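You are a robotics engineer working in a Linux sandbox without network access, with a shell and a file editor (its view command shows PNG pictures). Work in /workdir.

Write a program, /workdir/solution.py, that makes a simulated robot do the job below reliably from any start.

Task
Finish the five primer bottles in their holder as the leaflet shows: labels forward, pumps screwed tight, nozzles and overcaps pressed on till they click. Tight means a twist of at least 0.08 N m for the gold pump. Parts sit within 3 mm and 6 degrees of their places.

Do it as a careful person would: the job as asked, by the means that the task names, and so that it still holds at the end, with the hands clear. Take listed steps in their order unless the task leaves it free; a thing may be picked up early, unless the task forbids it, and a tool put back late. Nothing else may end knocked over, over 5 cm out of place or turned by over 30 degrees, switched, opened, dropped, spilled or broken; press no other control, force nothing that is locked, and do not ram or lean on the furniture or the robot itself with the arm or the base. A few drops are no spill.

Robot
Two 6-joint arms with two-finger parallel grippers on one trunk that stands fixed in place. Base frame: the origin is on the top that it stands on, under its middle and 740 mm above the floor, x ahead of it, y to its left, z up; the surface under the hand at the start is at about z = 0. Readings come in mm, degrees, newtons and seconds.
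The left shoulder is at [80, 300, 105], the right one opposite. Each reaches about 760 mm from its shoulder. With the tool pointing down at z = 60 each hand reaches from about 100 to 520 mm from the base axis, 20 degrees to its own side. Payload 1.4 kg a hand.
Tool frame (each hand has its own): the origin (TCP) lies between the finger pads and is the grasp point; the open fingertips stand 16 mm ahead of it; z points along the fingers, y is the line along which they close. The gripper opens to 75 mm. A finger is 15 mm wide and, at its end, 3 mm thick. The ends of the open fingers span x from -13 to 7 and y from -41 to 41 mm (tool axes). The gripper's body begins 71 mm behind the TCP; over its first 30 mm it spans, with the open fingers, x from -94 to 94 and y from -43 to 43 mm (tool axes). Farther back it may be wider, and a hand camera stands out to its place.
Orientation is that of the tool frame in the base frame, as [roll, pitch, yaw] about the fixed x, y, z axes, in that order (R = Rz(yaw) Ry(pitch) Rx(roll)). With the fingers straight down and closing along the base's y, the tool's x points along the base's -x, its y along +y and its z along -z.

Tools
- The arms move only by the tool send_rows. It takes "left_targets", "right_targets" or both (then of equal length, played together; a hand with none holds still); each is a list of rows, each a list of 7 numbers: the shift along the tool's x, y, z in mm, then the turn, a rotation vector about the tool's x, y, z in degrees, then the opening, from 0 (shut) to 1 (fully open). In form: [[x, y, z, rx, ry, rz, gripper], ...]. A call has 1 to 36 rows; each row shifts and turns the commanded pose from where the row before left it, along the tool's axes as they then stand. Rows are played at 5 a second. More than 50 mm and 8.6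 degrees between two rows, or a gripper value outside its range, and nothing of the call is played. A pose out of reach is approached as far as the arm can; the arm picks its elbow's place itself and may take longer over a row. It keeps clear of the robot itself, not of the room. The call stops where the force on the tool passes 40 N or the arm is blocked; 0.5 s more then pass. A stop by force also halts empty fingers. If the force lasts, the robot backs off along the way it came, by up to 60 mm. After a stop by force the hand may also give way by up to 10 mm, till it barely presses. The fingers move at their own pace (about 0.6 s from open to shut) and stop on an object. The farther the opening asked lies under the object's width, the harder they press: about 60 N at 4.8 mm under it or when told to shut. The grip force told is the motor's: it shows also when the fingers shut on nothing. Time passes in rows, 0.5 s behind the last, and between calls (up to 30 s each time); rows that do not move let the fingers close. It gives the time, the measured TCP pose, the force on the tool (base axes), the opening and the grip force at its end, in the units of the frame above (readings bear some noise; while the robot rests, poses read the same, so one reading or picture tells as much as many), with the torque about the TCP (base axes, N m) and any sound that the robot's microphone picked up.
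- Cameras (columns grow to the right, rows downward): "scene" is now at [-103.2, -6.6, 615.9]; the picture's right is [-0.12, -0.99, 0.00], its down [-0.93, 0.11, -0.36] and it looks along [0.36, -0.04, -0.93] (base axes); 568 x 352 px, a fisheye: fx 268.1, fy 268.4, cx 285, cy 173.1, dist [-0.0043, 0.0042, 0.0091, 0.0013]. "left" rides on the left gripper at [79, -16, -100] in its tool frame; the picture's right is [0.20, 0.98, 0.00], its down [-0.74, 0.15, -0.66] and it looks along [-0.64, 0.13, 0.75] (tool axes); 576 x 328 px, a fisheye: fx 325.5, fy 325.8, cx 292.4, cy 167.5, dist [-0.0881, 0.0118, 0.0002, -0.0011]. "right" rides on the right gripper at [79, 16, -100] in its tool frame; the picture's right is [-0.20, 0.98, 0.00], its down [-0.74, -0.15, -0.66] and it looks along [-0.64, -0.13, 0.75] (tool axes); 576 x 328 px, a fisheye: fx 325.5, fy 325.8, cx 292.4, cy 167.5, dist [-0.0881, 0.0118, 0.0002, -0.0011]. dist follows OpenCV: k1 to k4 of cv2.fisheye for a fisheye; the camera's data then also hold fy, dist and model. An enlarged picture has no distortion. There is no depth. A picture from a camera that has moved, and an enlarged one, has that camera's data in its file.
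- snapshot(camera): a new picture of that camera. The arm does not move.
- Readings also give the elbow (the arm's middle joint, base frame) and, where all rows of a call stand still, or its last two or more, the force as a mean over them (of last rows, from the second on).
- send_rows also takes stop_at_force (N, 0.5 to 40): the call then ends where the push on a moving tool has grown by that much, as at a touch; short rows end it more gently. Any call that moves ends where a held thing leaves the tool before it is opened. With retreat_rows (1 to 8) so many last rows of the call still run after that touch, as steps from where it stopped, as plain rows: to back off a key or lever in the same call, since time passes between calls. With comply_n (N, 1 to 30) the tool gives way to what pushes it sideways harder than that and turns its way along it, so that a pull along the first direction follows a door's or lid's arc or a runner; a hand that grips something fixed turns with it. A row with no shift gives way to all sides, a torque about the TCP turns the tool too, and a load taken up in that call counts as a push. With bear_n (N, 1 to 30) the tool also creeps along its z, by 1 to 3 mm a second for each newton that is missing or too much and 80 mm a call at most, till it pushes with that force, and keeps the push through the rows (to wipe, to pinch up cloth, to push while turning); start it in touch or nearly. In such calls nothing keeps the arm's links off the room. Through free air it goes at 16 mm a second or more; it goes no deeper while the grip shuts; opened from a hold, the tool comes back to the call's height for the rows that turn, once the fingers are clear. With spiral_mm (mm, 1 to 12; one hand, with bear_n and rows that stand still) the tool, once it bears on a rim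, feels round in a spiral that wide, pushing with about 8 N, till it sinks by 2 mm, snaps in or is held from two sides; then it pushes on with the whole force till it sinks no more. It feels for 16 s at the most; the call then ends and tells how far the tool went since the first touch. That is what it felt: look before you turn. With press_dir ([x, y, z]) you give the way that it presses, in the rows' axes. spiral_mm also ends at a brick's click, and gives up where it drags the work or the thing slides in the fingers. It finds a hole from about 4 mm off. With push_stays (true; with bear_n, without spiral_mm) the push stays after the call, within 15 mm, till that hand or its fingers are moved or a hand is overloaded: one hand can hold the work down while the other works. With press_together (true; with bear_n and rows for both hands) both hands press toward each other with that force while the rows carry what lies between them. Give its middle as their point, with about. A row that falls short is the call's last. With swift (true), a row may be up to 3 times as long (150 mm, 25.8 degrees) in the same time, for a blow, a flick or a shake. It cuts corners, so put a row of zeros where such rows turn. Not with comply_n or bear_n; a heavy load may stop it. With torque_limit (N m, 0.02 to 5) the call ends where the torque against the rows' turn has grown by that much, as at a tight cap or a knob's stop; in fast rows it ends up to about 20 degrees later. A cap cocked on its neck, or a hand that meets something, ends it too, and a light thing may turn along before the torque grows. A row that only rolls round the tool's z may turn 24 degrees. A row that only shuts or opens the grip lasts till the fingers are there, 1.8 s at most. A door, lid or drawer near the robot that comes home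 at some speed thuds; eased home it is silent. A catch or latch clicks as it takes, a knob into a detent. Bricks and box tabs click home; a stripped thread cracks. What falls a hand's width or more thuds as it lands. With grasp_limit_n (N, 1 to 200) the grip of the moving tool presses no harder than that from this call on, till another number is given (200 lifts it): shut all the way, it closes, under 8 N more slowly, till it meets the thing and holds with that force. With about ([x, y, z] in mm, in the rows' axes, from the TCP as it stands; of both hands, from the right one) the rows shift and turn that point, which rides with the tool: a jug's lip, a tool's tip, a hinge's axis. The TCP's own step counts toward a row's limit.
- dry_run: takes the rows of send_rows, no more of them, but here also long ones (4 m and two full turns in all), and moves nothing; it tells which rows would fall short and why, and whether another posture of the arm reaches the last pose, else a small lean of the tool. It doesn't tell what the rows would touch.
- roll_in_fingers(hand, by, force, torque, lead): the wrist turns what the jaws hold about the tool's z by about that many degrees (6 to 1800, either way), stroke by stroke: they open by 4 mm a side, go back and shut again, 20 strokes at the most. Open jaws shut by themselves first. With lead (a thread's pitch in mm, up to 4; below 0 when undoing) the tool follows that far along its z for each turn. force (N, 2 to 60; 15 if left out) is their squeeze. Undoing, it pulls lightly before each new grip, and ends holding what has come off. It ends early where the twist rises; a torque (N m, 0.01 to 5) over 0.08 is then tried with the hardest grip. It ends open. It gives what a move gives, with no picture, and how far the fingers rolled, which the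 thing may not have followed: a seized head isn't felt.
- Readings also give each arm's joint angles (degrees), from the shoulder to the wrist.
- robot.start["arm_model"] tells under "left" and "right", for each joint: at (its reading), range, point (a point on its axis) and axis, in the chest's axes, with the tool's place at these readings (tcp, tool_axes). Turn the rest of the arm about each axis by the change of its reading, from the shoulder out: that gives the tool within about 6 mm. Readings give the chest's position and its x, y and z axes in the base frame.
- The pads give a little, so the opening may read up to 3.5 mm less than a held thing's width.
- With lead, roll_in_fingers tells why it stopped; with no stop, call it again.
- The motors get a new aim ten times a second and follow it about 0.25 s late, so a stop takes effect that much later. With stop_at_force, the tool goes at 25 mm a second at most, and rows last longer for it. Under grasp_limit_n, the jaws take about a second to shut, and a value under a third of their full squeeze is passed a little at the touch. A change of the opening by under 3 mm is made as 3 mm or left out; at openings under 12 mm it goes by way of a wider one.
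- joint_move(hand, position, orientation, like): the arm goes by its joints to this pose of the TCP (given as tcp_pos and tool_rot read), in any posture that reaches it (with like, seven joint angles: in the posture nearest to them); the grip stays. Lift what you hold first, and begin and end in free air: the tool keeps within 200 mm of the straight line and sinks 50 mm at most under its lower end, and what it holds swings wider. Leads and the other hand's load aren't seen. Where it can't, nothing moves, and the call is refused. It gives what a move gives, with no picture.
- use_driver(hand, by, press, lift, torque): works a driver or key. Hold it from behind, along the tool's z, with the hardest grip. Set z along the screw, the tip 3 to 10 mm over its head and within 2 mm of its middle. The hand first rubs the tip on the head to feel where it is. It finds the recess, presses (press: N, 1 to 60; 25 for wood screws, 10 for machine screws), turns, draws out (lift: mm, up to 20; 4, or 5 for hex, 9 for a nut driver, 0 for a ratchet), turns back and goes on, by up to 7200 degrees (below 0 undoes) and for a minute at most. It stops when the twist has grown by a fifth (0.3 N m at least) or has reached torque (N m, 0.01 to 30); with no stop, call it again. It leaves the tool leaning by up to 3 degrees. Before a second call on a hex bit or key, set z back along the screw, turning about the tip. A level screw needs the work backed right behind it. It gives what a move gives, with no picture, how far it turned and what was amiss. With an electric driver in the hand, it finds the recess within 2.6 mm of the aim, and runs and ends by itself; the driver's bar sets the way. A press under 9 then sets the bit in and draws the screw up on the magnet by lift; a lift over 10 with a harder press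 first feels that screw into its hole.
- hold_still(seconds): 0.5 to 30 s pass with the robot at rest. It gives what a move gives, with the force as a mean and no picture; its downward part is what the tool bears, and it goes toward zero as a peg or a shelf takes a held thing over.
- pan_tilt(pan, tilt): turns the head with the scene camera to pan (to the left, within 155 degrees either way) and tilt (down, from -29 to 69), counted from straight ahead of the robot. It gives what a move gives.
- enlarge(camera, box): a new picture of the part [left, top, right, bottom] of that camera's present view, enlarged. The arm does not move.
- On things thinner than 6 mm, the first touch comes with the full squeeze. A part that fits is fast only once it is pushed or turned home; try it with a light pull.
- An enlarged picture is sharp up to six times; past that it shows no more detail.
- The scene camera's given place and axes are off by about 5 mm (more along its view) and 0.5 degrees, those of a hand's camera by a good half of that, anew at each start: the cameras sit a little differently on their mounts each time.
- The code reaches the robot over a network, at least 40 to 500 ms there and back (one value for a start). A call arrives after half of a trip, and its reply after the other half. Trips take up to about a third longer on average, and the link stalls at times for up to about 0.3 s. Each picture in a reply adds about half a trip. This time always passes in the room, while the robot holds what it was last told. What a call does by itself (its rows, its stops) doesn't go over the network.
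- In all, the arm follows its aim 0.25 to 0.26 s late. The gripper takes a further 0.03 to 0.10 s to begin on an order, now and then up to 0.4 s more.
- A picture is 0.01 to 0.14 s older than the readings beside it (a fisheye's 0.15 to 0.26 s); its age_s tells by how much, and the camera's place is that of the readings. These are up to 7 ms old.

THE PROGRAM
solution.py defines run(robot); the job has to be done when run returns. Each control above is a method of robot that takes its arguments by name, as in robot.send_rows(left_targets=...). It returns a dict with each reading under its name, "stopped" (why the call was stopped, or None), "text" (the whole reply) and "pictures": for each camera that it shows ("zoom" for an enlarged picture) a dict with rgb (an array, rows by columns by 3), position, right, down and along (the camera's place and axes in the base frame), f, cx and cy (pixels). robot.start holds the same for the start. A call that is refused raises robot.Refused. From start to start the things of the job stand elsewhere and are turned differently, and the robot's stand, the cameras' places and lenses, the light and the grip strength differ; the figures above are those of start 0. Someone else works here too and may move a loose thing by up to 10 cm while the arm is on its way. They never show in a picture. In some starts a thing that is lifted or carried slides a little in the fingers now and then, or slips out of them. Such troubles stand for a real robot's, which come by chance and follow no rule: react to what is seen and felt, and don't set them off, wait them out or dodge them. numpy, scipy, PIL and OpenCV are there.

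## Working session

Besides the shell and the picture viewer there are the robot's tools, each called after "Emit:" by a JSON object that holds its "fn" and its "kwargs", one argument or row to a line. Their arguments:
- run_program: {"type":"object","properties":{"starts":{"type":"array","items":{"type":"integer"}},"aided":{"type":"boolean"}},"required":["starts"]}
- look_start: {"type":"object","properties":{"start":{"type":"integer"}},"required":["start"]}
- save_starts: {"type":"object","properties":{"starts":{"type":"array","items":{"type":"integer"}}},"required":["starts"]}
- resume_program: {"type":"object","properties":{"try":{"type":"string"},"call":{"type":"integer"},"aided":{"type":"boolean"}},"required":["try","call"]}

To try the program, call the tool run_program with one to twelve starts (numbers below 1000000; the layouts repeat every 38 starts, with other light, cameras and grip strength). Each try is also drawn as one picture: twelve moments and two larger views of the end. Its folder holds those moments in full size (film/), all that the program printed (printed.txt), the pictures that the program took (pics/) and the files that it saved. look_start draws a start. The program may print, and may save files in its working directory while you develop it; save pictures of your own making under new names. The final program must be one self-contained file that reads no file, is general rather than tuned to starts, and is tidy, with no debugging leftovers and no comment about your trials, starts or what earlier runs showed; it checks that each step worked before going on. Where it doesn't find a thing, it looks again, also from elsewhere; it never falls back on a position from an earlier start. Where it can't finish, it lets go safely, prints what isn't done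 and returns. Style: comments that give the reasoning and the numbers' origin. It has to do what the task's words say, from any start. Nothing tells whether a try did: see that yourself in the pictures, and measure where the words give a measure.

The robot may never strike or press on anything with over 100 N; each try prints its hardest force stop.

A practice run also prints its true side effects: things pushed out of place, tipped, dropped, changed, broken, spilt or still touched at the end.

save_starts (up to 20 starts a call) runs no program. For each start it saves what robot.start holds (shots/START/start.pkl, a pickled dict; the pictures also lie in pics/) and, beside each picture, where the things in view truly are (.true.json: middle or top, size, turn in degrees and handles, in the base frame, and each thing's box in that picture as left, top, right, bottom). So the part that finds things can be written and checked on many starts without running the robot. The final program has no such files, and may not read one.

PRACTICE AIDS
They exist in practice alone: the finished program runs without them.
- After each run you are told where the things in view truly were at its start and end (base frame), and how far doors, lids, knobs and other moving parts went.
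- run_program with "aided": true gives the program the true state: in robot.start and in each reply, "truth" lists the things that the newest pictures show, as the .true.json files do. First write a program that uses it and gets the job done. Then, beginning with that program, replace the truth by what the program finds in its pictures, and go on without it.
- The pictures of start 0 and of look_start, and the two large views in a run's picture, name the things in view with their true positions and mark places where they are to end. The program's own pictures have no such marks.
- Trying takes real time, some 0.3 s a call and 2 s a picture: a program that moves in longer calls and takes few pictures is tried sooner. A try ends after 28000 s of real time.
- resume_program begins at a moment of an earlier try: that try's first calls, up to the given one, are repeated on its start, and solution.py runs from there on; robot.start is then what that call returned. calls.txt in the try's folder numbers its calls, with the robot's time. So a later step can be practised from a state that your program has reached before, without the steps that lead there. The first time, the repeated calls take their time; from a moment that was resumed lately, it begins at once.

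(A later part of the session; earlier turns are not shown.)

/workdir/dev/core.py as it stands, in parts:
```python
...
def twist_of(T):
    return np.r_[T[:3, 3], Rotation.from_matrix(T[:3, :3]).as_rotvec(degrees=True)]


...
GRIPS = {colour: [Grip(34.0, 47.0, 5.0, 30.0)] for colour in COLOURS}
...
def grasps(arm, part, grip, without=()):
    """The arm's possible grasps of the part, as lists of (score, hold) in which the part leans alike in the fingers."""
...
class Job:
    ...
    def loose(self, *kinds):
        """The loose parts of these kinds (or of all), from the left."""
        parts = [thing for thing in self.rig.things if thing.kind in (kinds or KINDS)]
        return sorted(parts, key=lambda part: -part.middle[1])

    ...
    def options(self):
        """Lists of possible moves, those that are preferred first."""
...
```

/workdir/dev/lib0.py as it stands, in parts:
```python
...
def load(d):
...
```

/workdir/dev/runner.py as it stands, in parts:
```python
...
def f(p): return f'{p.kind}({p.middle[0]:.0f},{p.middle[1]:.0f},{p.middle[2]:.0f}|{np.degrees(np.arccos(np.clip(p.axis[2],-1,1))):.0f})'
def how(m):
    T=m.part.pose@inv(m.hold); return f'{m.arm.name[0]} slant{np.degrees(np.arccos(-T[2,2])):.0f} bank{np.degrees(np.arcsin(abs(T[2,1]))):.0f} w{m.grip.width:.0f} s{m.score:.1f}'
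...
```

```bash
cd /workdir/dev; grep -n "^stock" ../runs/046_start2/log.txt | cut -c1-700 | head -6; echo; grep -n "^stock" ../runs/046_start17/log.txt | cut -c1-700 | head -8; cat src/p8_grasps.py
```

```text
2:stock [137 208s 216r] ['green(222,299,38|0)0.91', 'yellow(355,168,38|0)0.99', 'orange(169,141,38|0)0.93', 'pink(380,90,38|0)0.92', 'purple(168,52,38|0)0.83', 'nozzle(357,-41,7|0)1.00', 'nozzle(473,-67,7|0)1.00', 'pump(170,-94,12|90)0.95', 'pump(342,-128,12|90)0.88', 'nozzle(419,-147,7|0)0.99', 'nozzle(205,-168,7|0)1.00', 'overcap(415,-191,15|0)0.95', 'overcap(502,-220,15|0)0.99', 'pump(297,-221,21|112)0.91', 'pump(157,-291,12|90)0.93', 'overcap(511,-349,15|0)1.00', 'nozzle(118,-389,7|0)1.00', 'overcap(130,-432,15|0)0.77', 'pump(269,-455,13|90)0.92', 'overcap(520,-456,15|0)0.97']
227:stock [708 1157s 1059r] ['nozzle(358,-42,8|90)0.81', 'nozzle(472,-67,7|0)1.00', 'nozzle(419,-147,7|0)1.00', 'nozzle(205,-168,7|0)1.00', 'overcap(415,-191,15|0)0.99', 'overcap(502,-220,15|0)1.00', 'pump(157,-291,12|90)0.93', 'overcap(511,-349,15|0)1.00', 'nozzle(118,-389,7|0)1.00', 'overcap(130,-432,15|0)0.91', 'overcap(520,-456,15|0)1.00']
239:stock [797 1319s 1203r] ['nozzle(357,-41,7|0)1.00', 'nozzle(473,-67,7|0)1.00', 'nozzle(420,-147,7|0)1.00', 'nozzle(205,-168,7|0)1.00', 'overcap(415,-191,15|0)0.95', 'overcap(502,-220,15|0)1.00', 'pump(157,-291,12|90)0.93', 'overcap(511,-349,15|0)1.00', 'nozzle(119,-389,7|0)0.89', 'overcap(132,-433,15|0)0.67', 'overcap(521,-456,15|0)1.00']
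251:stock [886 1471s 1347r] ['nozzle(358,-42,7|0)1.00', 'nozzle(472,-67,7|0)1.00', 'nozzle(419,-147,7|0)1.00', 'nozzle(205,-168,7|0)1.00', 'overcap(414,-191,15|0)0.95', 'overcap(501,-221,15|0)1.00', 'pump(157,-291,12|90)0.95', 'overcap(510,-349,15|0)1.00', 'nozzle(119,-389,7|0)1.00', 'overcap(130,-432,15|0)0.74', 'overcap(520,-456,15|0)0.97']
263:stock [975 1620s 1492r] ['nozzle(357,-41,7|0)1.00', 'nozzle(473,-67,7|0)1.00', 'nozzle(419,-147,7|0)1.00', 'nozzle(205,-168,7|0)1.00', 'overcap(415,-191,15|0)0.90', 'overcap(502,-220,15|0)0.99', 'pump(157,-291,12|90)0.94', 'overcap(511,-349,15|0)1.00', 'nozzle(118,-389,7|0)1.00', 'overcap(130,-432,15|0)0.75', 'overcap(520,-456,15|0)1.00']
275:stock [1054 1761s 1626r] ['nozzle(358,-42,7|0)1.00', 'nozzle(473,-67,7|0)1.00', 'nozzle(420,-147,7|0)1.00', 'nozzle(205,-168,7|0)1.00', 'overcap(415,-191,15|0)0.98', 'overcap(502,-220,15|0)0.99', 'pump(157,-291,12|90)0.91', 'overcap(511,-349,15|0)1.00', 'nozzle(118,-389,7|0)0.99', 'overcap(130,-432,15|0)0.81', 'overcap(520,-456,15|0)1.00']

2:stock [107 135s 143r] ['green(331,647,38|0)0.97', 'pink(310,575,38|0)0.96', 'orange(187,472,38|0)0.83', 'purple(390,418,38|0)0.97', 'nozzle(162,394,7|0)1.00', 'nozzle(106,378,7|0)0.85', 'yellow(372,344,38|0)0.94', 'nozzle(435,277,7|0)0.98', 'nozzle(374,271,7|0)0.87', 'nozzle(177,255,7|0)1.00', 'overcap(442,229,15|0)1.00', 'pump(208,147,12|90)0.95', 'overcap(376,135,15|0)0.94', 'overcap(30,95,15|0)0.84', 'pump(210,92,12|90)0.97', 'pump(392,-1,12|90)0.96', 'overcap(194,-49,15|0)0.86', 'pump(483,-62,12|90)0.97', 'pump(482,-115,12|90)0.93', 'overcap(409,-135,15|0)0.89']
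127:stock [378 536s 540r] ['nozzle(162,396,7|0)1.00', 'nozzle(105,379,7|0)1.00', 'nozzle(435,277,7|0)0.97', 'nozzle(374,270,7|0)1.00', 'nozzle(177,255,7|0)1.00', 'overcap(442,229,15|0)1.00', 'pump(227,144,12|90)0.95', 'overcap(376,135,15|0)0.92', 'overcap(30,95,15|0)0.84', 'pump(391,-2,12|90)0.96', 'overcap(194,-49,15|0)0.85', 'pump(483,-62,12|90)0.98', 'pump(482,-116,13|90)0.92', 'overcap(409,-135,15|0)0.91']
155:stock [461 666s 680r] ['nozzle(162,396,7|0)0.86', 'nozzle(106,380,7|0)0.84', 'nozzle(435,277,7|0)0.97', 'nozzle(374,269,7|0)1.00', 'nozzle(177,255,7|0)1.00', 'overcap(442,228,15|0)1.00', 'overcap(376,135,15|0)0.85', 'overcap(30,96,15|0)0.86', 'pump(392,-1,12|90)0.98', 'pump(271,-29,12|90)0.96', 'overcap(194,-49,15|0)0.84', 'pump(483,-62,12|90)0.96', 'pump(482,-116,12|90)0.96', 'overcap(409,-135,15|0)0.87']
331:stock [928 1462s 1402r] ['nozzle(106,379,7|0)0.81', 'nozzle(392,353,7|0)0.98', 'nozzle(177,255,7|0)1.00', 'overcap(443,229,15|0)1.00', 'overcap(376,135,15|0)0.94', 'overcap(30,96,15|0)0.83', 'overcap(194,-49,15|0)0.86', 'overcap(409,-135,15|0)0.92']
388:stock [1054 1620s 1582r] ['nozzle(106,380,7|0)0.79', 'overcap(442,229,15|0)0.99', 'overcap(376,135,15|0)0.85', 'overcap(30,95,15|0)0.83', 'overcap(194,-49,15|0)0.85', 'overcap(409,-135,15|0)0.91']
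400:stock [1092 1672s 1637r] ['nozzle(105,379,7|0)0.96', 'overcap(442,228,15|0)0.99', 'overcap(376,135,15|0)0.90', 'overcap(30,95,15|0)0.85', 'overcap(194,-49,15|0)0.85', 'overcap(409,-135,15|0)0.92']
412:stock [1130 1724s 1693r] ['nozzle(104,378,7|0)1.00', 'overcap(442,229,15|0)1.00', 'overcap(376,135,15|0)0.88', 'overcap(30,95,15|0)0.85', 'overcap(194,-49,15|0)0.84', 'overcap(409,-135,15|0)0.87']
424:stock [1263 1927s 1893r] ['nozzle(106,380,8|90)0.77', 'overcap(442,229,15|0)1.00', 'overcap(376,135,15|0)0.86', 'overcap(30,95,15|0)0.83', 'overcap(194,-49,15|0)0.83', 'overcap(409,-135,15|0)0.90']


# ======================================================================================
# Choosing how to take a part and where to put it
# ======================================================================================

class Grip:
    """One way of holding a kind of part."""

    def __init__(self, width, height, depth, squeeze, aside=0.0, play=11.0):
        self.width = width      # across the place where it is held
        self.height = height    # of that place over the part's lower end
        self.depth = depth      # of that place along the tool's z; the fingertips end at 16
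        self.aside = aside      # of that place along the tool's x; the pads end at 6.5
        self.squeeze = squeeze  # the pads' friction is about 0.7, so they pass on 1.4 times this
        self.opening = width + play


# A part is fitted with its first grip. The others are for moving one that is hemmed in: a pump by
# its body, tube or stem, and a nozzle by its rim (also to turn it over) or with the pads' edge.
GRIPS = {colour: [Grip(34.0, 47.0, 5.0, 30.0)] for colour in COLOURS}
GRIPS["pump"] = [Grip(25.0, 61.0, 8.5, 30.0), Grip(9.2, 43.0, 11.0, 20.0), Grip(3.6, 24.0, 12.0, 20.0, play=8.5),
                 Grip(3.6, 5.0, 12.0, 20.0, play=8.5), Grip(5.0, 82.5, 12.0, 20.0, aside=3.0, play=7.5)]
GRIPS["nozzle"] = [Grip(15.9, 8.0, 10.0, 42.0), Grip(15.9, 4.5, 11.5, 25.0), Grip(15.9, 9.0, 11.5, 25.0, aside=3.0)]
GRIPS["overcap"] = [Grip(25.4, 19.0, 8.0, 20.0)]
# How far each part goes straight down from where it first meets what takes it.
STROKES = {**dict.fromkeys(COLOURS, HOLDER_TOP - POCKET_FLOOR), "pump": 59.6, "nozzle": 6.3, "overcap": 24.2}
HOVER = 52.0  # so far back along the fingers, their tips are clear of any part and the camera has it in view

# With that arm and grip, take part so that it has the pose hold in the tool's frame, and bring it to
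# goal: its seat at pocket or, if that is None, another place on the bench.
Move = collections.namedtuple("Move", "score arm part grip hold goal pocket")


def stands(part):
    return abs(part.axis[2]) > 0.8


def drawn_back(T, distance):
    return T @ shift(z=-distance)


def hand_gaps(arm, poses, opening, thing):
    balls = hand_balls(arm.side, opening)
    return gaps(apply(poses, balls[:, :3]), balls[:, 3], [thing])


def rate(arm, stations, opening, without=(), carried=()):
    """How good each way of the tool is; stations holds a stack of poses for each stage of these ways.

    The score is about the least room on the way, in mm or in degrees of a joint, and 12 at the
    most. Below 0 the way won't do.
    """
    q = arm.inverse(np.array(stations))
    room = arm.room(q).min(0)
    gap = np.where(room > 2, FAR, -99.0)
    for stage in q:
        alive = gap > -3
        if alive.any():
            gap[alive] = np.minimum(gap[alive], clearance(arm, stage[alive], opening, carried, without))
    return np.minimum(np.minimum(gap - 1.5, room + 2), 9.0) + np.minimum(gap, 15) / 8 + np.minimum(room, 20) / 18 - 0.2


def rate_grasps(arm, part, grip, poses, without=()):
    """The hand comes along its fingers, and lifts straight up."""
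    stations = [poses, drawn_back(poses, 20), drawn_back(poses, HOVER), raised(poses, 30)]
    return rate(arm, stations, grip.opening, [part, *without])


def grasps(arm, part, grip, without=()):
    """The arm's possible grasps of the part, as lists of (score, hold) in which the part leans alike in the fingers."""
    if part.kind in COLOURS:
        spins = np.arange(0, 360, 90)
    else:
        spins = heading(part.pose[2, :3]) + np.arange(0, 360, 12)
    turns, leans = (each.ravel() for each in np.meshgrid(np.arange(len(spins)), np.arange(-180, 180, 7.5)))
    poses = part.pose @ hand_pose((0, 0, grip.height), spins[turns], leans) @ shift(-grip.aside, 0, -grip.depth)
    slant = np.degrees(np.arccos(np.clip(-poses[:, 2, 2], -1, 1)))
    bank = np.degrees(np.arcsin(np.clip(abs(poses[:, 2, 1]), 0, 1)))
    # Where the fingertips would come too near to what the part rests on, slide them up between the pads.
    tips = [(x, y * (grip.opening / 2 + 2.5), 16) for x in (FINGER_FRONT, FINGER[1, 1]) for y in (1, -1)]
    ground = part.corners()[:, 2].min()
    lack = np.maximum((2.2 if ground < 4 else ground + 3.2) - apply(poses, tips)[..., 2].min(-1), 0)
    upward = UP - poses[:, :3, 1] * poses[:, 2:3, 1]
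    poses[:, :3, 3] += upward * (lack / np.maximum(upward[:, 2], 0.1))[:, None]
    chosen = np.flatnonzero((slant < 54) & (bank < 40) & (lack < 3.6) & (arm.room(arm.inverse(poses)) > 2))
    if not len(chosen):
        return []
    poses = poses[chosen]
    fits = hand_gaps(arm, poses, grip.width, part) > -1.2
    for distance in (0, 12, 24, 38):
        fits &= hand_gaps(arm, drawn_back(poses, distance), grip.opening, part) > 2.5
    chosen, poses, groups = chosen[fits], poses[fits], collections.defaultdict(list)
    for k, pose, score in zip(chosen, poses, rate_grasps(arm, part, grip, poses, without)):
        if score > 0:
            awkward = 0.015 * slant[k] + 0.03 * bank[k] + 0.8 * (grip is not GRIPS[part.kind][0])
            groups[leans[k], turns[k] % 2 * (part.kind in COLOURS)].append(
                (score * (1 - awkward / 12), inv(pose) @ part.pose))
    return [sorted(group, key=lambda each: -each[0]) for group in groups.values()]


def ease(arms, part, without=()):
    """The score of the part's best grasp."""
    return max((group[0][0] for arm in arms for grip in GRIPS[part.kind]
                for group in grasps(arm, part, grip, without)), default=0.0)


def jointly(*scores):
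    """A move is as good as its worst stage; the others only tell equals apart."""
    return 0.9 * min(scores) + 0.1 * np.mean(scores)


def seatings(arm, part, hold, seat, base, without=(), least_gap=0.5):
    """The poses that are as good as seat for the part, and the score of bringing it there, held so."""
    goals = seat @ turn("z", np.arange(0, 360, 180 if part.kind in COLOURS else 10))
    poses, stroke, grip = goals @ inv(hold), STROKES[part.kind], GRIPS[part.kind][0]
    stations = [raised(poses, height) for height in (0, stroke / 2 + 5, stroke + 14)]
    scores = rate(arm, stations, grip.opening, [part, *without] + [base] * (base.kind == "stack"))
    if part.kind != "pump":  # from right above the part hides its seat, and from the side that is out of the picture
        scores *= np.interp(angle_between((inv(hold) @ arm.mount)[:3, 3], UP), (7, 22, 78, 95), (0.7, 1, 1, 0.35))
    return goals, np.where(hand_gaps(arm, poses, grip.width, base) > least_gap, scores, -99)


def direct_moves(arms, part, seat, base, pocket, known, without=()):
    """All moves that bring the part to its seat in one go; known keeps what has been worked out already."""
    moves, grip = [], GRIPS[part.kind][0]
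    for arm in arms:
        if (arm, part) not in known:
            known[arm, part] = grasps(arm, part, grip, without)
        for group in known[arm, part]:
            hold = group[0][1]
            key = (arm, pocket, *np.round(hold[:3, 2], 2), round(abs(hold[1, 0])) * (part.kind in COLOURS))
            if key not in known:
                known[key] = seatings(arm, part, hold, seat, base, without)[1].max()
            moves += [Move(jointly(score, known[key]), arm, part, grip, hold, seat, pocket)
                      for score, hold in group if known[key] > 0]
    return moves


def free_spots(rig):
    """A few roomy places on the bench that both arms reach."""
    cells = np.array([(x, y, 12.0) for x in range(150, 451, 15) for y in range(-300, 301, 15)])
    room = np.min([thing.distance(cells) * (0.6 if thing.kind == "holder" else 1) for thing in rig.things], axis=0)
    worth, spots = np.minimum(room, 65) - 0.07 * norm(cells[:, :2] - (230, 0), axis=1), []
    while len(spots) < 7:
        spots.append(cells[worth.argmax()])
        worth[norm(cells - spots[-1], axis=1) < 55] = -np.inf
    return np.array(spots)


def rests(arm, part, grip, hold, spots):
    """Poses in which the arm can put the part, held so, down at one of these spots: (score, pose)."""
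    upright = np.degrees(np.arctan2(-hold[0, 2], -hold[2, 2]))  # the hand's lean at which it stands
    points, yaws, found = apply(hold, part.skin), np.tile(np.arange(0, 360, 20), len(spots)), []
    tipping = np.degrees(np.arctan2(part.pieces[0].half[0], part.local_middle[2]))
    for tilt in (90, -90) if part.kind == "pump" else (0, 90, -90):
        wanted = (upright + tilt + 180) % 360 - 180
        # Near the bench the hand cannot lean far; a part that is let go past its tipping point topples the rest.
        spare = min((90 - tipping if tilt else tipping) - 12, 30)
        for lean in {np.clip(wanted, -most, most) for most in (35, 54) if abs(wanted) < most + spare}:
            poses = hand_pose(np.zeros(3), yaws, np.full(len(yaws), lean))
            poses[:, :2, 3] = np.repeat(spots, 18, axis=0)[:, :2] - apply(poses @ hold, [part.local_middle])[:, 0, :2]
            poses[:, 2, 3] = -apply(poses[0], points)[:, 2].min()
            scores = rate(arm, [poses, raised(poses, 35)], grip.opening, [part], points)
            scores *= (1 - 0.012 * abs(wanted - lean)) * (0.5 if tilt and part.kind != "pump" else 1)
            found += [(scores[k], poses[k] @ hold) for k in np.flatnonzero(scores > 0)]
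    return found


def relay_moves(arms, part):
    """The best moves that put the part down at a free spot, from where it may be easier to take."""
    moves, spots = [], free_spots(arms[0].rig)
    for arm in arms:
        options = [(group, grip) for grip in GRIPS[part.kind] for group in grasps(arm, part, grip)]
        for group, grip in sorted(options, key=lambda option: -option[0][0][0])[:14 if part.kind == "pump" else 30]:
            for placing, pose in rests(arm, part, grip, group[0][1], spots):
                tool = pose @ inv(group[0][1])
                moves += [Move(jointly(score, placing), arm, part, grip, hold, tool @ hold, None)
                          for score, hold in group[:5]]
    return moves


def righting(arms, part, lying, known):
    """The score of the best move that would stand the part up if it lay so; known keeps what has been worked out."""
    best, grip = 0.0, GRIPS[part.kind][0]
    for arm in arms:
        for score, hold in (group[0] for group in grasps(arm, lying, grip, [part])):
            key = (arm, "up", *np.round(hold[:3, 2], 2))
            if key not in known:
                placings = rests(arm, part, grip, hold, free_spots(arm.rig))
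                known[key] = max((placing for placing, pose in placings if pose[2, 2] > 0.8), default=0.0)
            best = max(best, min(score, known[key]))
    return best


def come_to_rest(part, pose):
    """The part as it will stand or lie once it is let go in that pose."""
    axis = pose[:3, 2] * ((0, 0, 1) if abs(pose[2, 2]) > 0.7 else (1, 1, 0))
    resting = part.at(aligned(pose, axis, apply(pose, part.local_middle)))
    return resting.at(raised(resting.pose, -resting.corners()[:, 2].min()))
```

```bash
cd /workdir/dev; sed -n 1,215p src/p9_handling.py
```

```text
# ======================================================================================
# Taking a part and putting it down
# ======================================================================================

def look_at(arm, point, radius=62.0):
    """A close view; a field of this size is still sharp, yet does not resolve the glossy rims."""
    return arm.rig.look(arm, around(point, radius))


def measure(view, thing, others, reach, spread, twists=(0.0,), pivot=None):
    """A thing's pose in a view, if it lies within reach mm of where it was thought to be."""
    starts = (thing.pose, locate(view, thing, others, reach, twists))
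    fit = max((Fit([view], thing, others, spread, reach=7, pivot=pivot, start=start) for start in starts),
              key=lambda each: each.score)
    trace("measure", view, thing, fit, others)
    if fit.score < 0.55 or fit.count < 25 or fit.seen < 0.2 * (thing.kind in KINDS):
        raise Trouble(f"the {thing.kind} is not where it should be")
    return fit.pose


def remeasure(view, part, others, reach):
    """Measure a loose part anew. The bench fixes its height and tilt."""
    twists = (0, -7, 7) if part.kind in COLOURS or not stands(part) else (0,)
    on_bench = part.corners()[:, 2].min() < 4 and not 0.1 < abs(part.axis[2]) < 0.99
    rest = (0.7, 0.4, 0.4) if on_bench else (3, 4, 4)
    part.pose = measure(view, part, others, reach, (reach, reach, *rest, 8), twists)


def inspect(arm, part):
    """Measure the part with the hand's camera, and also those that the fingers have to pass."""
    view = look_at(arm, part.middle, 74)
    others = arm.rig.besides(part)
    try:
        remeasure(view, part, others, 12.0)
    except Trouble:  # it may have been pushed, or rest otherwise than it seemed from afar
        found = [each for odd in (False, True) for each in find_parts([view], {part.kind: 1}, others, odd)]
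        if found:
            part.pose, part.ends_known = max(found, key=lambda each: each.quality).pose, False
        remeasure(view, part, others, 4.0 if found else 36.0)
    tell_way_round(view, part, others)
    for other in others:
        if other.kind in KINDS and other.distance(apply(part.pose, part.skin)).min() < 35:
            with contextlib.suppress(Trouble):
                remeasure(view, other, arm.rig.besides(other), 4.0)


def slid_poses(view, part, others, axes, pivot):
    """The likeliest few poses of a part that may have slid and swung between the pads."""
    slides, found = np.array([(x, 0, z) for x in range(-16, 17) for z in range(-8, 23)]) @ axes.T, []
    for tilt in range(-48, 49, 4):
        guess = part.at(moved(part.pose, np.r_[0, 0, 0, tilt * axes[:, 1]], pivot))
        outline = Outline(view, guess, others, count=120, plain=True)
        if len(outline.points) > 10:
            scores = outline.agreement(view.project(outline.points[:, None] + slides) - outline.pixels[:, None])
            found.append((scores.max(), shift(*slides[scores.argmax()]) @ guess.pose))
    return [pose for _, pose in sorted(found, key=lambda each: -each[0])[:6]]


def measure_hold(arm, view):
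    """Measure how the held part sits. The pads centre it and keep it square to them, but it may slide."""
    part, axes = arm.held, arm.pose[:3, :3]
    pivot, others = part.point(arm.grip.height), arm.rig.besides(part)

    def fitted(pose, spread):
        return Fit([view], part.at(pose), others, spread, reach=7, axes=axes, pivot=pivot, plain=True)

    fit = fitted(part.pose, (1.5, 0.3, 1.5, 0.7, 3, 1.5))
    if (not fit.count or in_sight(view.eye, apply(part.pose, part.skin), others).mean() < 0.4) and holds(arm, arm.grip):
        return  # something stands before it; it is measured again before it is let go
    if fit.score < 0.9:
        # The wide search may find something by chance, so it has to match clearly better.
        fits = [fitted(pose, (2, 0.3, 2, 0.7, 4, 1.5)) for pose in slid_poses(view, part, others, axes, pivot)]
        fit = max([fit] + fits, key=lambda each: each.score - 0.06 * (each is not fit))
    trace("hold", view, part, fit, others)
    if fit.score < 0.65:
        raise Trouble(f"the {part.kind} is not in the fingers as it should be")
    part.pose, arm.hold = fit.pose, inv(arm.pose) @ fit.pose


def holds(arm, grip):
    """The pads give a little, so the opening reads up to 3.5 mm less than the part's width."""
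    return max(grip.width - 4.5, 1.0) < arm.width < grip.width + 1.5


def vantage(move):
    """The tool's pose from which to measure the part: right before the grasp or, if it is hidden from there, near to that."""
    arm, part, T = move.arm, move.part, move.part.pose @ inv(move.hold)
    points, others = apply(part.pose, part.skin), arm.rig.besides(part)
    best, most = None, 0.25
    for yaw, swing in sorted(itertools.product(range(-180, 180, 30), range(-60, 61, 20)), key=norm):
        pose = drawn_back(moved(T, (0, 0, 0, 0, 0, yaw), T[:3, 3]) @ turn("y", swing), HOVER + min(norm((yaw, swing)), 60))
        if yaw == swing == 0 or rate(arm, [pose[None]], move.grip.opening)[0] > 3:
            shown = in_sight((pose @ arm.mount)[:3, 3], points, others).mean()
            if shown > 0.6:
                return pose
            if shown > most:
                best, most = pose, shown + 0.1
    if best is None:
        raise NoWay(f"the {part.kind} is hidden from all sides")
    return best


def approach(moves):
    """Bring the hand before the part for the first of these moves that the arm can make. Gives that, or None."""
    failed = collections.defaultdict(list)
    for move in moves:
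        arm, T = move.arm, move.part.pose @ inv(move.hold)
        if len(failed[arm]) < 40 and not any(abs(arm.inverse(T) - q).max() < 7 for q in failed[arm]):
            take_turn(arm)
            arm.opening = move.grip.opening
            try:
                travel(arm, arm.inverse(vantage(move)), onward=[drawn_back(T, HOVER), drawn_back(T, -3)])
                return move
            except NoWay:
                failed[arm].append(arm.inverse(T))
    return None


def grasp(move):
    """Go in from before the part, and shut the fingers on it."""
    arm, part, grip = move.arm, move.part, move.grip
    T = part.pose @ inv(move.hold)
    if norm(twist_of(inv(arm.pose) @ T)[3:]) > 15:
        travel(arm, arm.inverse(drawn_back(T, HOVER)))
    steer(arm, drawn_back(T, 35), 1.5)
    steer(arm, T, 0.8)
    set_opening(arm, 0.0, grasp_limit_n=grip.squeeze)
    trace("gripped", arm)
    if not holds(arm, grip):
        raise Trouble(f"the fingers did not get hold of the {part.kind}")
    hold = inv(arm.pose) @ part.pose
    hold[1, 3] -= apply(hold, (0, 0, grip.height))[1]
    arm.held, arm.grip, arm.hold = part, grip, aligned(hold, hold[:3, 2] * (1, 0, 1), apply(hold, (0, 0, grip.height)))


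def still_suits(move):
    """Measure the part from close by, and tell whether the move can be made as planned."""
    arm, part = move.arm, move.part
    believed = part.at(part.pose)
    inspect(arm, part)
    if 6 < norm(part.middle - believed.middle) < 15:
        steer(arm, shift(*part.middle - believed.middle) @ arm.pose, 3.0)
        inspect(arm, part)
    change = motion_between(believed.pose, part.pose, believed.middle)
    return (norm(change[:3]) < 15 and norm(change[3:]) < 60
            and rate_grasps(arm, part, move.grip, (part.pose @ inv(move.hold))[None])[0] > -1)


def pick(move):
    grasp(move)
    rise(move.arm, 30)
    measure_hold(move.arm, look_at(move.arm, move.part.middle))


def let_go(arm, height):
    """Open a little and draw back straight up."""
    opening, arm.held = min(arm.width + 12, FULL_OPENING), None
    set_opening(arm, opening)
    rise(arm, height)


def bring(arm, goals, height):
    """Carry the held part to that height over the first of these goals that the arm can get to."""
    for goal in goals[:12]:
        T = goal @ inv(arm.hold)
        with contextlib.suppress(NoWay):
            travel(arm, reachable(arm, raised(T, height)), onward=[raised(T, -3)])
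            return goal
    raise Trouble(f"the {arm.held.kind} cannot be brought there as it is held")


def put_down(arm, wished=()):
    """Put the held part on the bench: in the wished pose if there is one, else wherever there is room."""
    part = arm.held
    others = sorted(rests(arm, part, arm.grip, arm.hold, free_spots(arm.rig)), key=lambda each: -each[0])
    T = bring(arm, [*wished, *(pose for _, pose in others)], 35) @ inv(arm.hold)
    try:
        measure_hold(arm, look_at(arm, part.middle))
    finally:  # a part that cannot be made out is lowered all the same, by feel
        T = raised(T, max(-apply(T @ arm.hold, part.skin)[:, 2].min(), 2 - lowest(arm, arm.inverse(T))))
        try:
            steer(arm, raised(T, 5), 1.5)
            go_through(arm, line(arm.pose, raised(T, -1), 3.0))
        except Blocked:
            relax(arm)
        let_go(arm, 35)
    part.pose = come_to_rest(part, part.pose).pose


# ======================================================================================
# Fitting the parts
# ======================================================================================

# The height of each part's lower end over the bottle's, once it is home; measured in pictures.
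SEATS = {"pump": 9.75, "nozzle": 89.5, "overcap": 79.3}
PUMP_LOOSE, THREAD_PITCH = 16.2, 3.2  # an unscrewed pump rests on the thread, two turns higher


def stack_pieces(colour, count):
    """What shows of a bottle and the parts on it; count is 1 for the bare bottle."""
    body, neck, mouth, *labels = SHAPES[colour]
    _, step, stem, _, _, nozzle, overcap = (piece.raised(height) for kind, height in SEATS.items() for piece in SHAPES[kind])
    # The collar's side mirrors the bottle, so only its upper rim makes a sure edge.
    collar = [lathe([(12.45, 52.3), (12.45, 67)], "gold", traced=False).raised(SEATS["pump"]),
              lathe([(12.5, 66), (12.5, 68.8), (12.1, 69.2)], "gold").raised(SEATS["pump"])]
    return [body, *labels] + ([neck, mouth], [*collar, step, stem], [*collar, step, nozzle], [*collar, overcap])[count - 1]


def carry_over(arm, base, seat):
    """Carry the held part to just above its seat on base. Gives the seat, turned as suits the arm best."""
    # A pump may be let go a little early, as it drops the rest of the way.
    goals, scores = seatings(arm, arm.held, arm.hold, seat, base, least_gap=-2.0 if arm.held.kind == "pump" else 0.0)
    order = np.argsort(-scores)
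```

```bash
cd /workdir/dev; ls ../runs/046_start2/ | grep ck | sort -V | tr '\n' ' '; sed -n 660,800p ../runs/046_start2/calls.txt | awk '{print $4}' | uniq -c | tr '\n' ' '; echo; cat > t63.py <<'E'
from runner import *
import sys
run,ckn=sys.argv[1:3]
job=pickle.load(open(f'/workdir/runs/{run}/ck{ckn}.pkl','rb')); g=job.rig
print([f(p) for p in job.loose()])
for k,L in enumerate(job.options()):
    if L:
        L=sorted(L,key=lambda m:-m.score); print(k,len(L),[ (f(m.part),how(m)) for m in L[:3]])
for p in job.loose(sys.argv[3]):
  print(f(p),twist_of(p.pose),'axis',p.axis)
  for a in g.arms:
    for i,gr in enumerate(GRIPS[p.kind]):
        G=grasps(a,p,gr); print(a.name,i,len(G),max([x[0][0] for x in G],default=0))
E
python t63.py 046_start2 670 pump;  ls ../runs/046_start17/ | grep ck | sort -V | tr '\n' ' '; python t63.py 046_start17 1016 nozzle; cat src/p3_kinematics.py
```

```text
ck79.pkl ck164.pkl ck192.pkl ck220.pkl ck251.pkl ck283.pkl ck367.pkl ck392.pkl ck466.pkl ck493.pkl ck571.pkl ck593.pkl ck670.pkl ck675.pkl ck689.pkl ck713.pkl ck727.pkl ck802.pkl ck816.pkl ck891.pkl ck905.pkl ck980.pkl ck994.pkl ck1059.pkl ck1073.pkl ck1142.pkl ck1156.pkl ck1186.pkl ck1200.pkl ck1269.pkl ck1283.pkl ck1313.pkl ck1327.pkl ck1354.pkl ck1368.pkl ck1437.pkl ck1451.pkl       3 send_rows       1 joint_move       5 send_rows       1 joint_move       4 send_rows       1 dry_run       1 send_rows       1 dry_run       1 send_rows       1 enlarge       1 dry_run       1 send_rows       1 enlarge       1 dry_run       1 send_rows       1 enlarge       3 send_rows       1 dry_run       1 send_rows       1 pan_tilt       1 snapshot       2 enlarge       1 pan_tilt       1 snapshot       2 enlarge       1 pan_tilt       1 snapshot       2 enlarge       1 pan_tilt       1 snapshot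       2 enlarge       1 dry_run       1 send_rows       1 enlarge       3 send_rows       1 dry_run       1 send_rows       1 dry_run       1 send_rows       1 enlarge       1 dry_run       1 send_rows       1 enlarge       1 dry_run       1 send_rows       1 enlarge       3 send_rows       1 dry_run       1 send_rows       1 pan_tilt       1 snapshot       2 enlarge       1 pan_tilt       1 snapshot       2 enlarge       1 pan_tilt       1 snapshot       2 enlarge       1 pan_tilt       1 snapshot       2 enlarge       1 dry_run       1 send_rows       1 enlarge       1 dry_run       1 send_rows       1 enlarge       1 dry_run       1 send_rows       1 enlarge       1 dry_run       1 send_rows       1 enlarge       1 dry_run       1 send_rows       1 enlarge       1 dry_run       1 send_rows       1 enlarge       1 dry_run       1 send_rows       1 enlarge       1 dry_run       1 send_rows       1 enlarge       1 dry_run       1 send_rows       1 dry_run       1 send_rows       1 enlarge       1 dry_run       1 send_rows       1 dry_run       1 send_rows       1 enlarge       1 dry_run       1 send_rows       1 dry_run       1 send_rows       1 enlarge       1 dry_run       1 send_rows       1 dry_run       1 send_rows       1 enlarge       1 dry_run       1 send_rows       1 dry_run       1 send_rows       1 enlarge       1 dry_run       1 send_rows       1 dry_run       1 send_rows       1 enlarge       3 send_rows 
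['nozzle(357,-41,7|0)', 'nozzle(473,-67,7|0)', 'nozzle(419,-147,7|0)', 'nozzle(205,-168,7|0)', 'overcap(415,-191,15|0)', 'overcap(502,-220,15|0)', 'pump(157,-291,12|90)', 'overcap(511,-349,15|0)', 'nozzle(118,-389,7|0)', 'overcap(130,-432,15|0)', 'overcap(520,-456,15|0)']
pump(157,-291,12|90) [ 122.  -315.6   12.5  -27.4   87.    27.4] axis [ 0.8  0.6 -0. ]
left 0 0 0
left 1 0 0
left 2 0 0
left 3 0 0
left 4 0 0
right 0 0 0
right 1 0 0
right 2 0 0
right 3 0 0
right 4 0 0
ck79.pkl ck136.pkl ck158.pkl ck185.pkl ck211.pkl ck236.pkl ck324.pkl ck347.pkl ck398.pkl ck439.pkl ck482.pkl ck550.pkl ck571.pkl ck635.pkl ck658.pkl ck733.pkl ck809.pkl ck837.pkl ck864.pkl ck878.pkl ck977.pkl ck1016.pkl ck1021.pkl ck1035.pkl ck1059.pkl ck1073.pkl ck1097.pkl ck1111.pkl ck1135.pkl ck1149.pkl ck1268.pkl ck1282.pkl ck1306.pkl ck1320.pkl ck1446.pkl ck1460.pkl ck1487.pkl ck1501.pkl ck1525.pkl ck1539.pkl ck1563.pkl ck1577.pkl ck1604.pkl ck1618.pkl ck1645.pkl ck1659.pkl ['nozzle(106,379,7|0)', 'overcap(443,229,15|0)', 'overcap(376,135,15|0)', 'overcap(30,96,15|0)', 'overcap(194,-49,15|0)', 'overcap(409,-135,15|0)']
nozzle(106,379,7|0) [105.6 379.1  -0.   -0.    0.    0.6] axis [0. 0. 1.]
left 0 0 0
left 1 0 0
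left 2 0 0
right 0 0 0
right 1 0 0
right 2 0 0


# ======================================================================================
# The arms: kinematics and bodies
# ======================================================================================

# Link lengths and ranges are those of robot.start["arm_model"], less its fixed third entry.
# side is +1 for the left arm and -1 for its mirror image. All functions take stacks, too.
LIMITS = np.array([[-148, 173], [-88, 118], [2, 175], [-88, 88], [2, 178], [-118, 118]], float)
UPPER_ARM, FOREARM, WRIST, TCP = 264.0, (-60.0, 0.0, 245.0), 74.0, (44.0, 0.0, 166.3)
FULL_OPENING = 75.0


def arm_base(side):
    return np.array([60.0, 300.0 * side, 0.0])


def link_poses(side, q):
    """The frames of shoulder, upper arm, forearm, wrist, hand motor and hand; each lies on its joint."""
    q = np.moveaxis(np.asarray(q, float), -1, 0)
    shoulder = shift(*arm_base(side)) @ turn("z", -side * q[0])
    upper = shoulder @ shift(20, 0, 105) @ turn("y", q[1])
    fore = upper @ shift(z=UPPER_ARM) @ turn("y", q[2])
    wrist = fore @ shift(*FOREARM) @ turn("y", q[3])
    motor = wrist @ shift(z=WRIST) @ turn("x", -side * (q[4] - 90))
    return shoulder, upper, fore, wrist, motor, motor @ turn("z", -side * q[5])


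def forward(side, q):
    return link_poses(side, q)[-1] @ shift(*TCP)


def inverse(side, T):
    """The joint angles (elbow up) for a pose of the tool; not a number where it is too far."""
    R = T[..., :3, :3]
    x, y, z = np.moveaxis(T[..., :3, 3] - R @ TCP - arm_base(side), -1, 0)
    swing = np.degrees(np.arctan2(y, x))
    M = turn("z", -swing)[..., :3, :3] @ R
    pitch = (np.arctan2(M[..., 0, 2], M[..., 2, 2]) + np.pi / 4) % (2 * np.pi) - np.pi / 4
    out, high = np.hypot(x, y) - 20 - WRIST * np.sin(pitch), z - 105 - WRIST * np.cos(pitch)
    fore = norm(FOREARM)
    cosine = (out ** 2 + high ** 2 - UPPER_ARM ** 2 - fore ** 2) / (2 * UPPER_ARM * fore)
    bend = np.arccos(np.where(abs(cosine) <= 1, cosine, np.nan))
    lift = np.arctan2(out, high) - np.arctan2(fore * np.sin(bend), UPPER_ARM + fore * np.cos(bend))
    elbow = bend + np.arctan2(-FOREARM[0], FOREARM[2])
    sideways = np.pi / 2 + side * np.arcsin(np.clip(M[..., 1, 2], -1, 1))
    roll = -side * np.arctan2(M[..., 1, 0], M[..., 1, 1])
    return np.degrees(np.stack([-side * np.radians(swing), lift, elbow, pitch - lift - elbow, sideways, roll], -1))


def joint_room(q):
    """How many degrees the tightest joint has left; the elbow counts as straight at 25."""
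    room = np.minimum(q - LIMITS[:, 0] - (0, 0, 23, 0, 10, 0), LIMITS[:, 1] - (0, 0, 0, 0, 10, 0) - q).min(-1)
    return np.nan_to_num(room, nan=-90.0)


def hand_pose(point, yaw, lean):
    """Fingers down at point, then tipped by lean toward the heading yaw; the camera is behind them."""
    T = turn("z", yaw) @ turn("y", 180 - np.asarray(lean, float))
    T[..., :3, 3] = point
    return T


def gravity_torques(side, q):
    """The links' weight on each joint, in N m; rough masses do, as the flex is fitted anyway."""
    frames = link_poses(side, q)
    masses = ((1, (0, 0, 132), 1.4), (2, (-30, 0, 122), 1.0), (3, (0, 0, 37), 0.45),
              (4, (0, 0, 0), 0.35), (5, (9, 0, 71), 0.7))
    axes = ((2, -side), (1, 1), (1, 1), (1, 1), (0, -side), (2, -side))
    torques = np.zeros(6)
    for link, centre, mass in masses:
        for joint, (axis, sign) in enumerate(axes[:link + 1]):
            x, y, _ = apply(frames[link], centre) - frames[joint][:3, 3]
            torques[joint] += sign * 9.81e-3 * mass * (frames[joint][:2, axis] @ (-y, x))
    return torques


# A finger as measured with the hands' cameras: z, its back edge's x, and how far its inner
# and its outer face lie from the opening's edge.
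FINGER = np.array([(16, -6.6, 0, 2.2), (15.2, -7.6, 0, 3.0), (-10.8, -28.4, 0.73, 7.55),
                   (-38, -53.6, 2.6, 18.4), (-60, -95, 3, 27)])
FINGER_FRONT = 6.55


def finger_pieces(opening, spare=0.0):
    """Both fingers in the tool's frame, tips first, with so much to spare all round."""
    pieces = []
    for rows, sign in itertools.product((FINGER[:3], FINGER[2:4], FINGER[3:]), (1, -1)):
        corners = [(x, sign * (opening / 2 + y), z + spare) for z, back, inner, outer in rows for x, y in (
            (FINGER_FRONT + spare, inner - spare), (FINGER_FRONT + spare, outer + spare),
            (back - spare, inner - spare), (back - spare, inner + 1 + spare))]
        pieces.append(Piece(corners, "robot" if spare else "dark", traced=len(pieces) < 4))
    return pieces


def hand_pieces(opening):
    """The hand in the tool's frame, for telling what it hides."""
    half = max(48, opening / 2 + 32)
    return finger_pieces(opening, 0.5) + [box((-97, 8), (-half, half), (-102, -61), "robot"),
                                          box((-78, -10), (-34, 34), (-200, -100), "robot")]


CAMERA_PIECES = {side: [box((-10, 90), (-25, 25), (-132, -104), "robot"),
                        box((68, 108), (-18 * side - 20, -18 * side + 20), (-131, -91), "robot")]
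                 for side in (1, -1)}
LINK_PIECES = ([lathe([(52, 0), (52, 150)], "robot", x=10)],
               [box((-48, 48), (-42, 42), (-30, 310), "robot")],
               [Piece([(x + dx, y, z) for x, z in ((-20, -30), (-60, 60), (-60, 280))
                       for dx in (-42, 42) for y in (-45, 45)], "robot")],
               [box((-42, 42), (-45, 45), (-35, 110), "robot"), box((-94, -42), (-33, 33), (36, 108), "robot")])


@functools.lru_cache(maxsize=64)
def hand_balls(side, opening):
    """The hand in the tool's frame as balls (x, y, z, radius), for keeping it clear of things."""
    balls = []
    for z in (14.5, 11, 6, 0, -6, -13, -21, -30, -40, -52):
        back, thick = (np.interp(-z, -FINGER[:, 0], FINGER[:, k]) for k in (1, 3))
        for x in np.linspace(back + thick / 2, FINGER_FRONT - thick / 2, 5):
            balls += [(x, sign * (opening + thick) / 2, z, thick / 2) for sign in (1, -1)]
    balls += [(-84, sign * (opening / 2 + 12), -57, 11) for sign in (1, -1)]  # the heels, as felt on the bench
    half = max(48, opening / 2 + 32) - 16
    balls += [(x, y, -81, 21) for x in np.linspace(-80, -8, 5) for y in np.linspace(-half, half, 6)]
    balls += [(-44, 0, z, 34) for z in (-110, -135, -160)]
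    balls += [(x, -side * x / 5, -118, 14) for x in (0, 20, 40, 60)] + [(88, -18 * side, -111, 22)]
    return np.array(balls)


LINK_BALLS = {1: np.array([(0, 0, z, 45) for z in np.linspace(110, 264, 5)]),
              2: np.array([(-60, 0, z, 42) for z in np.linspace(50, 245, 6)]),
              3: np.array([(0, 0, 37, 42), (0, 0, 74, 45), (-45, 0, 68, 40), (-72, 0, 68, 40)])}
```

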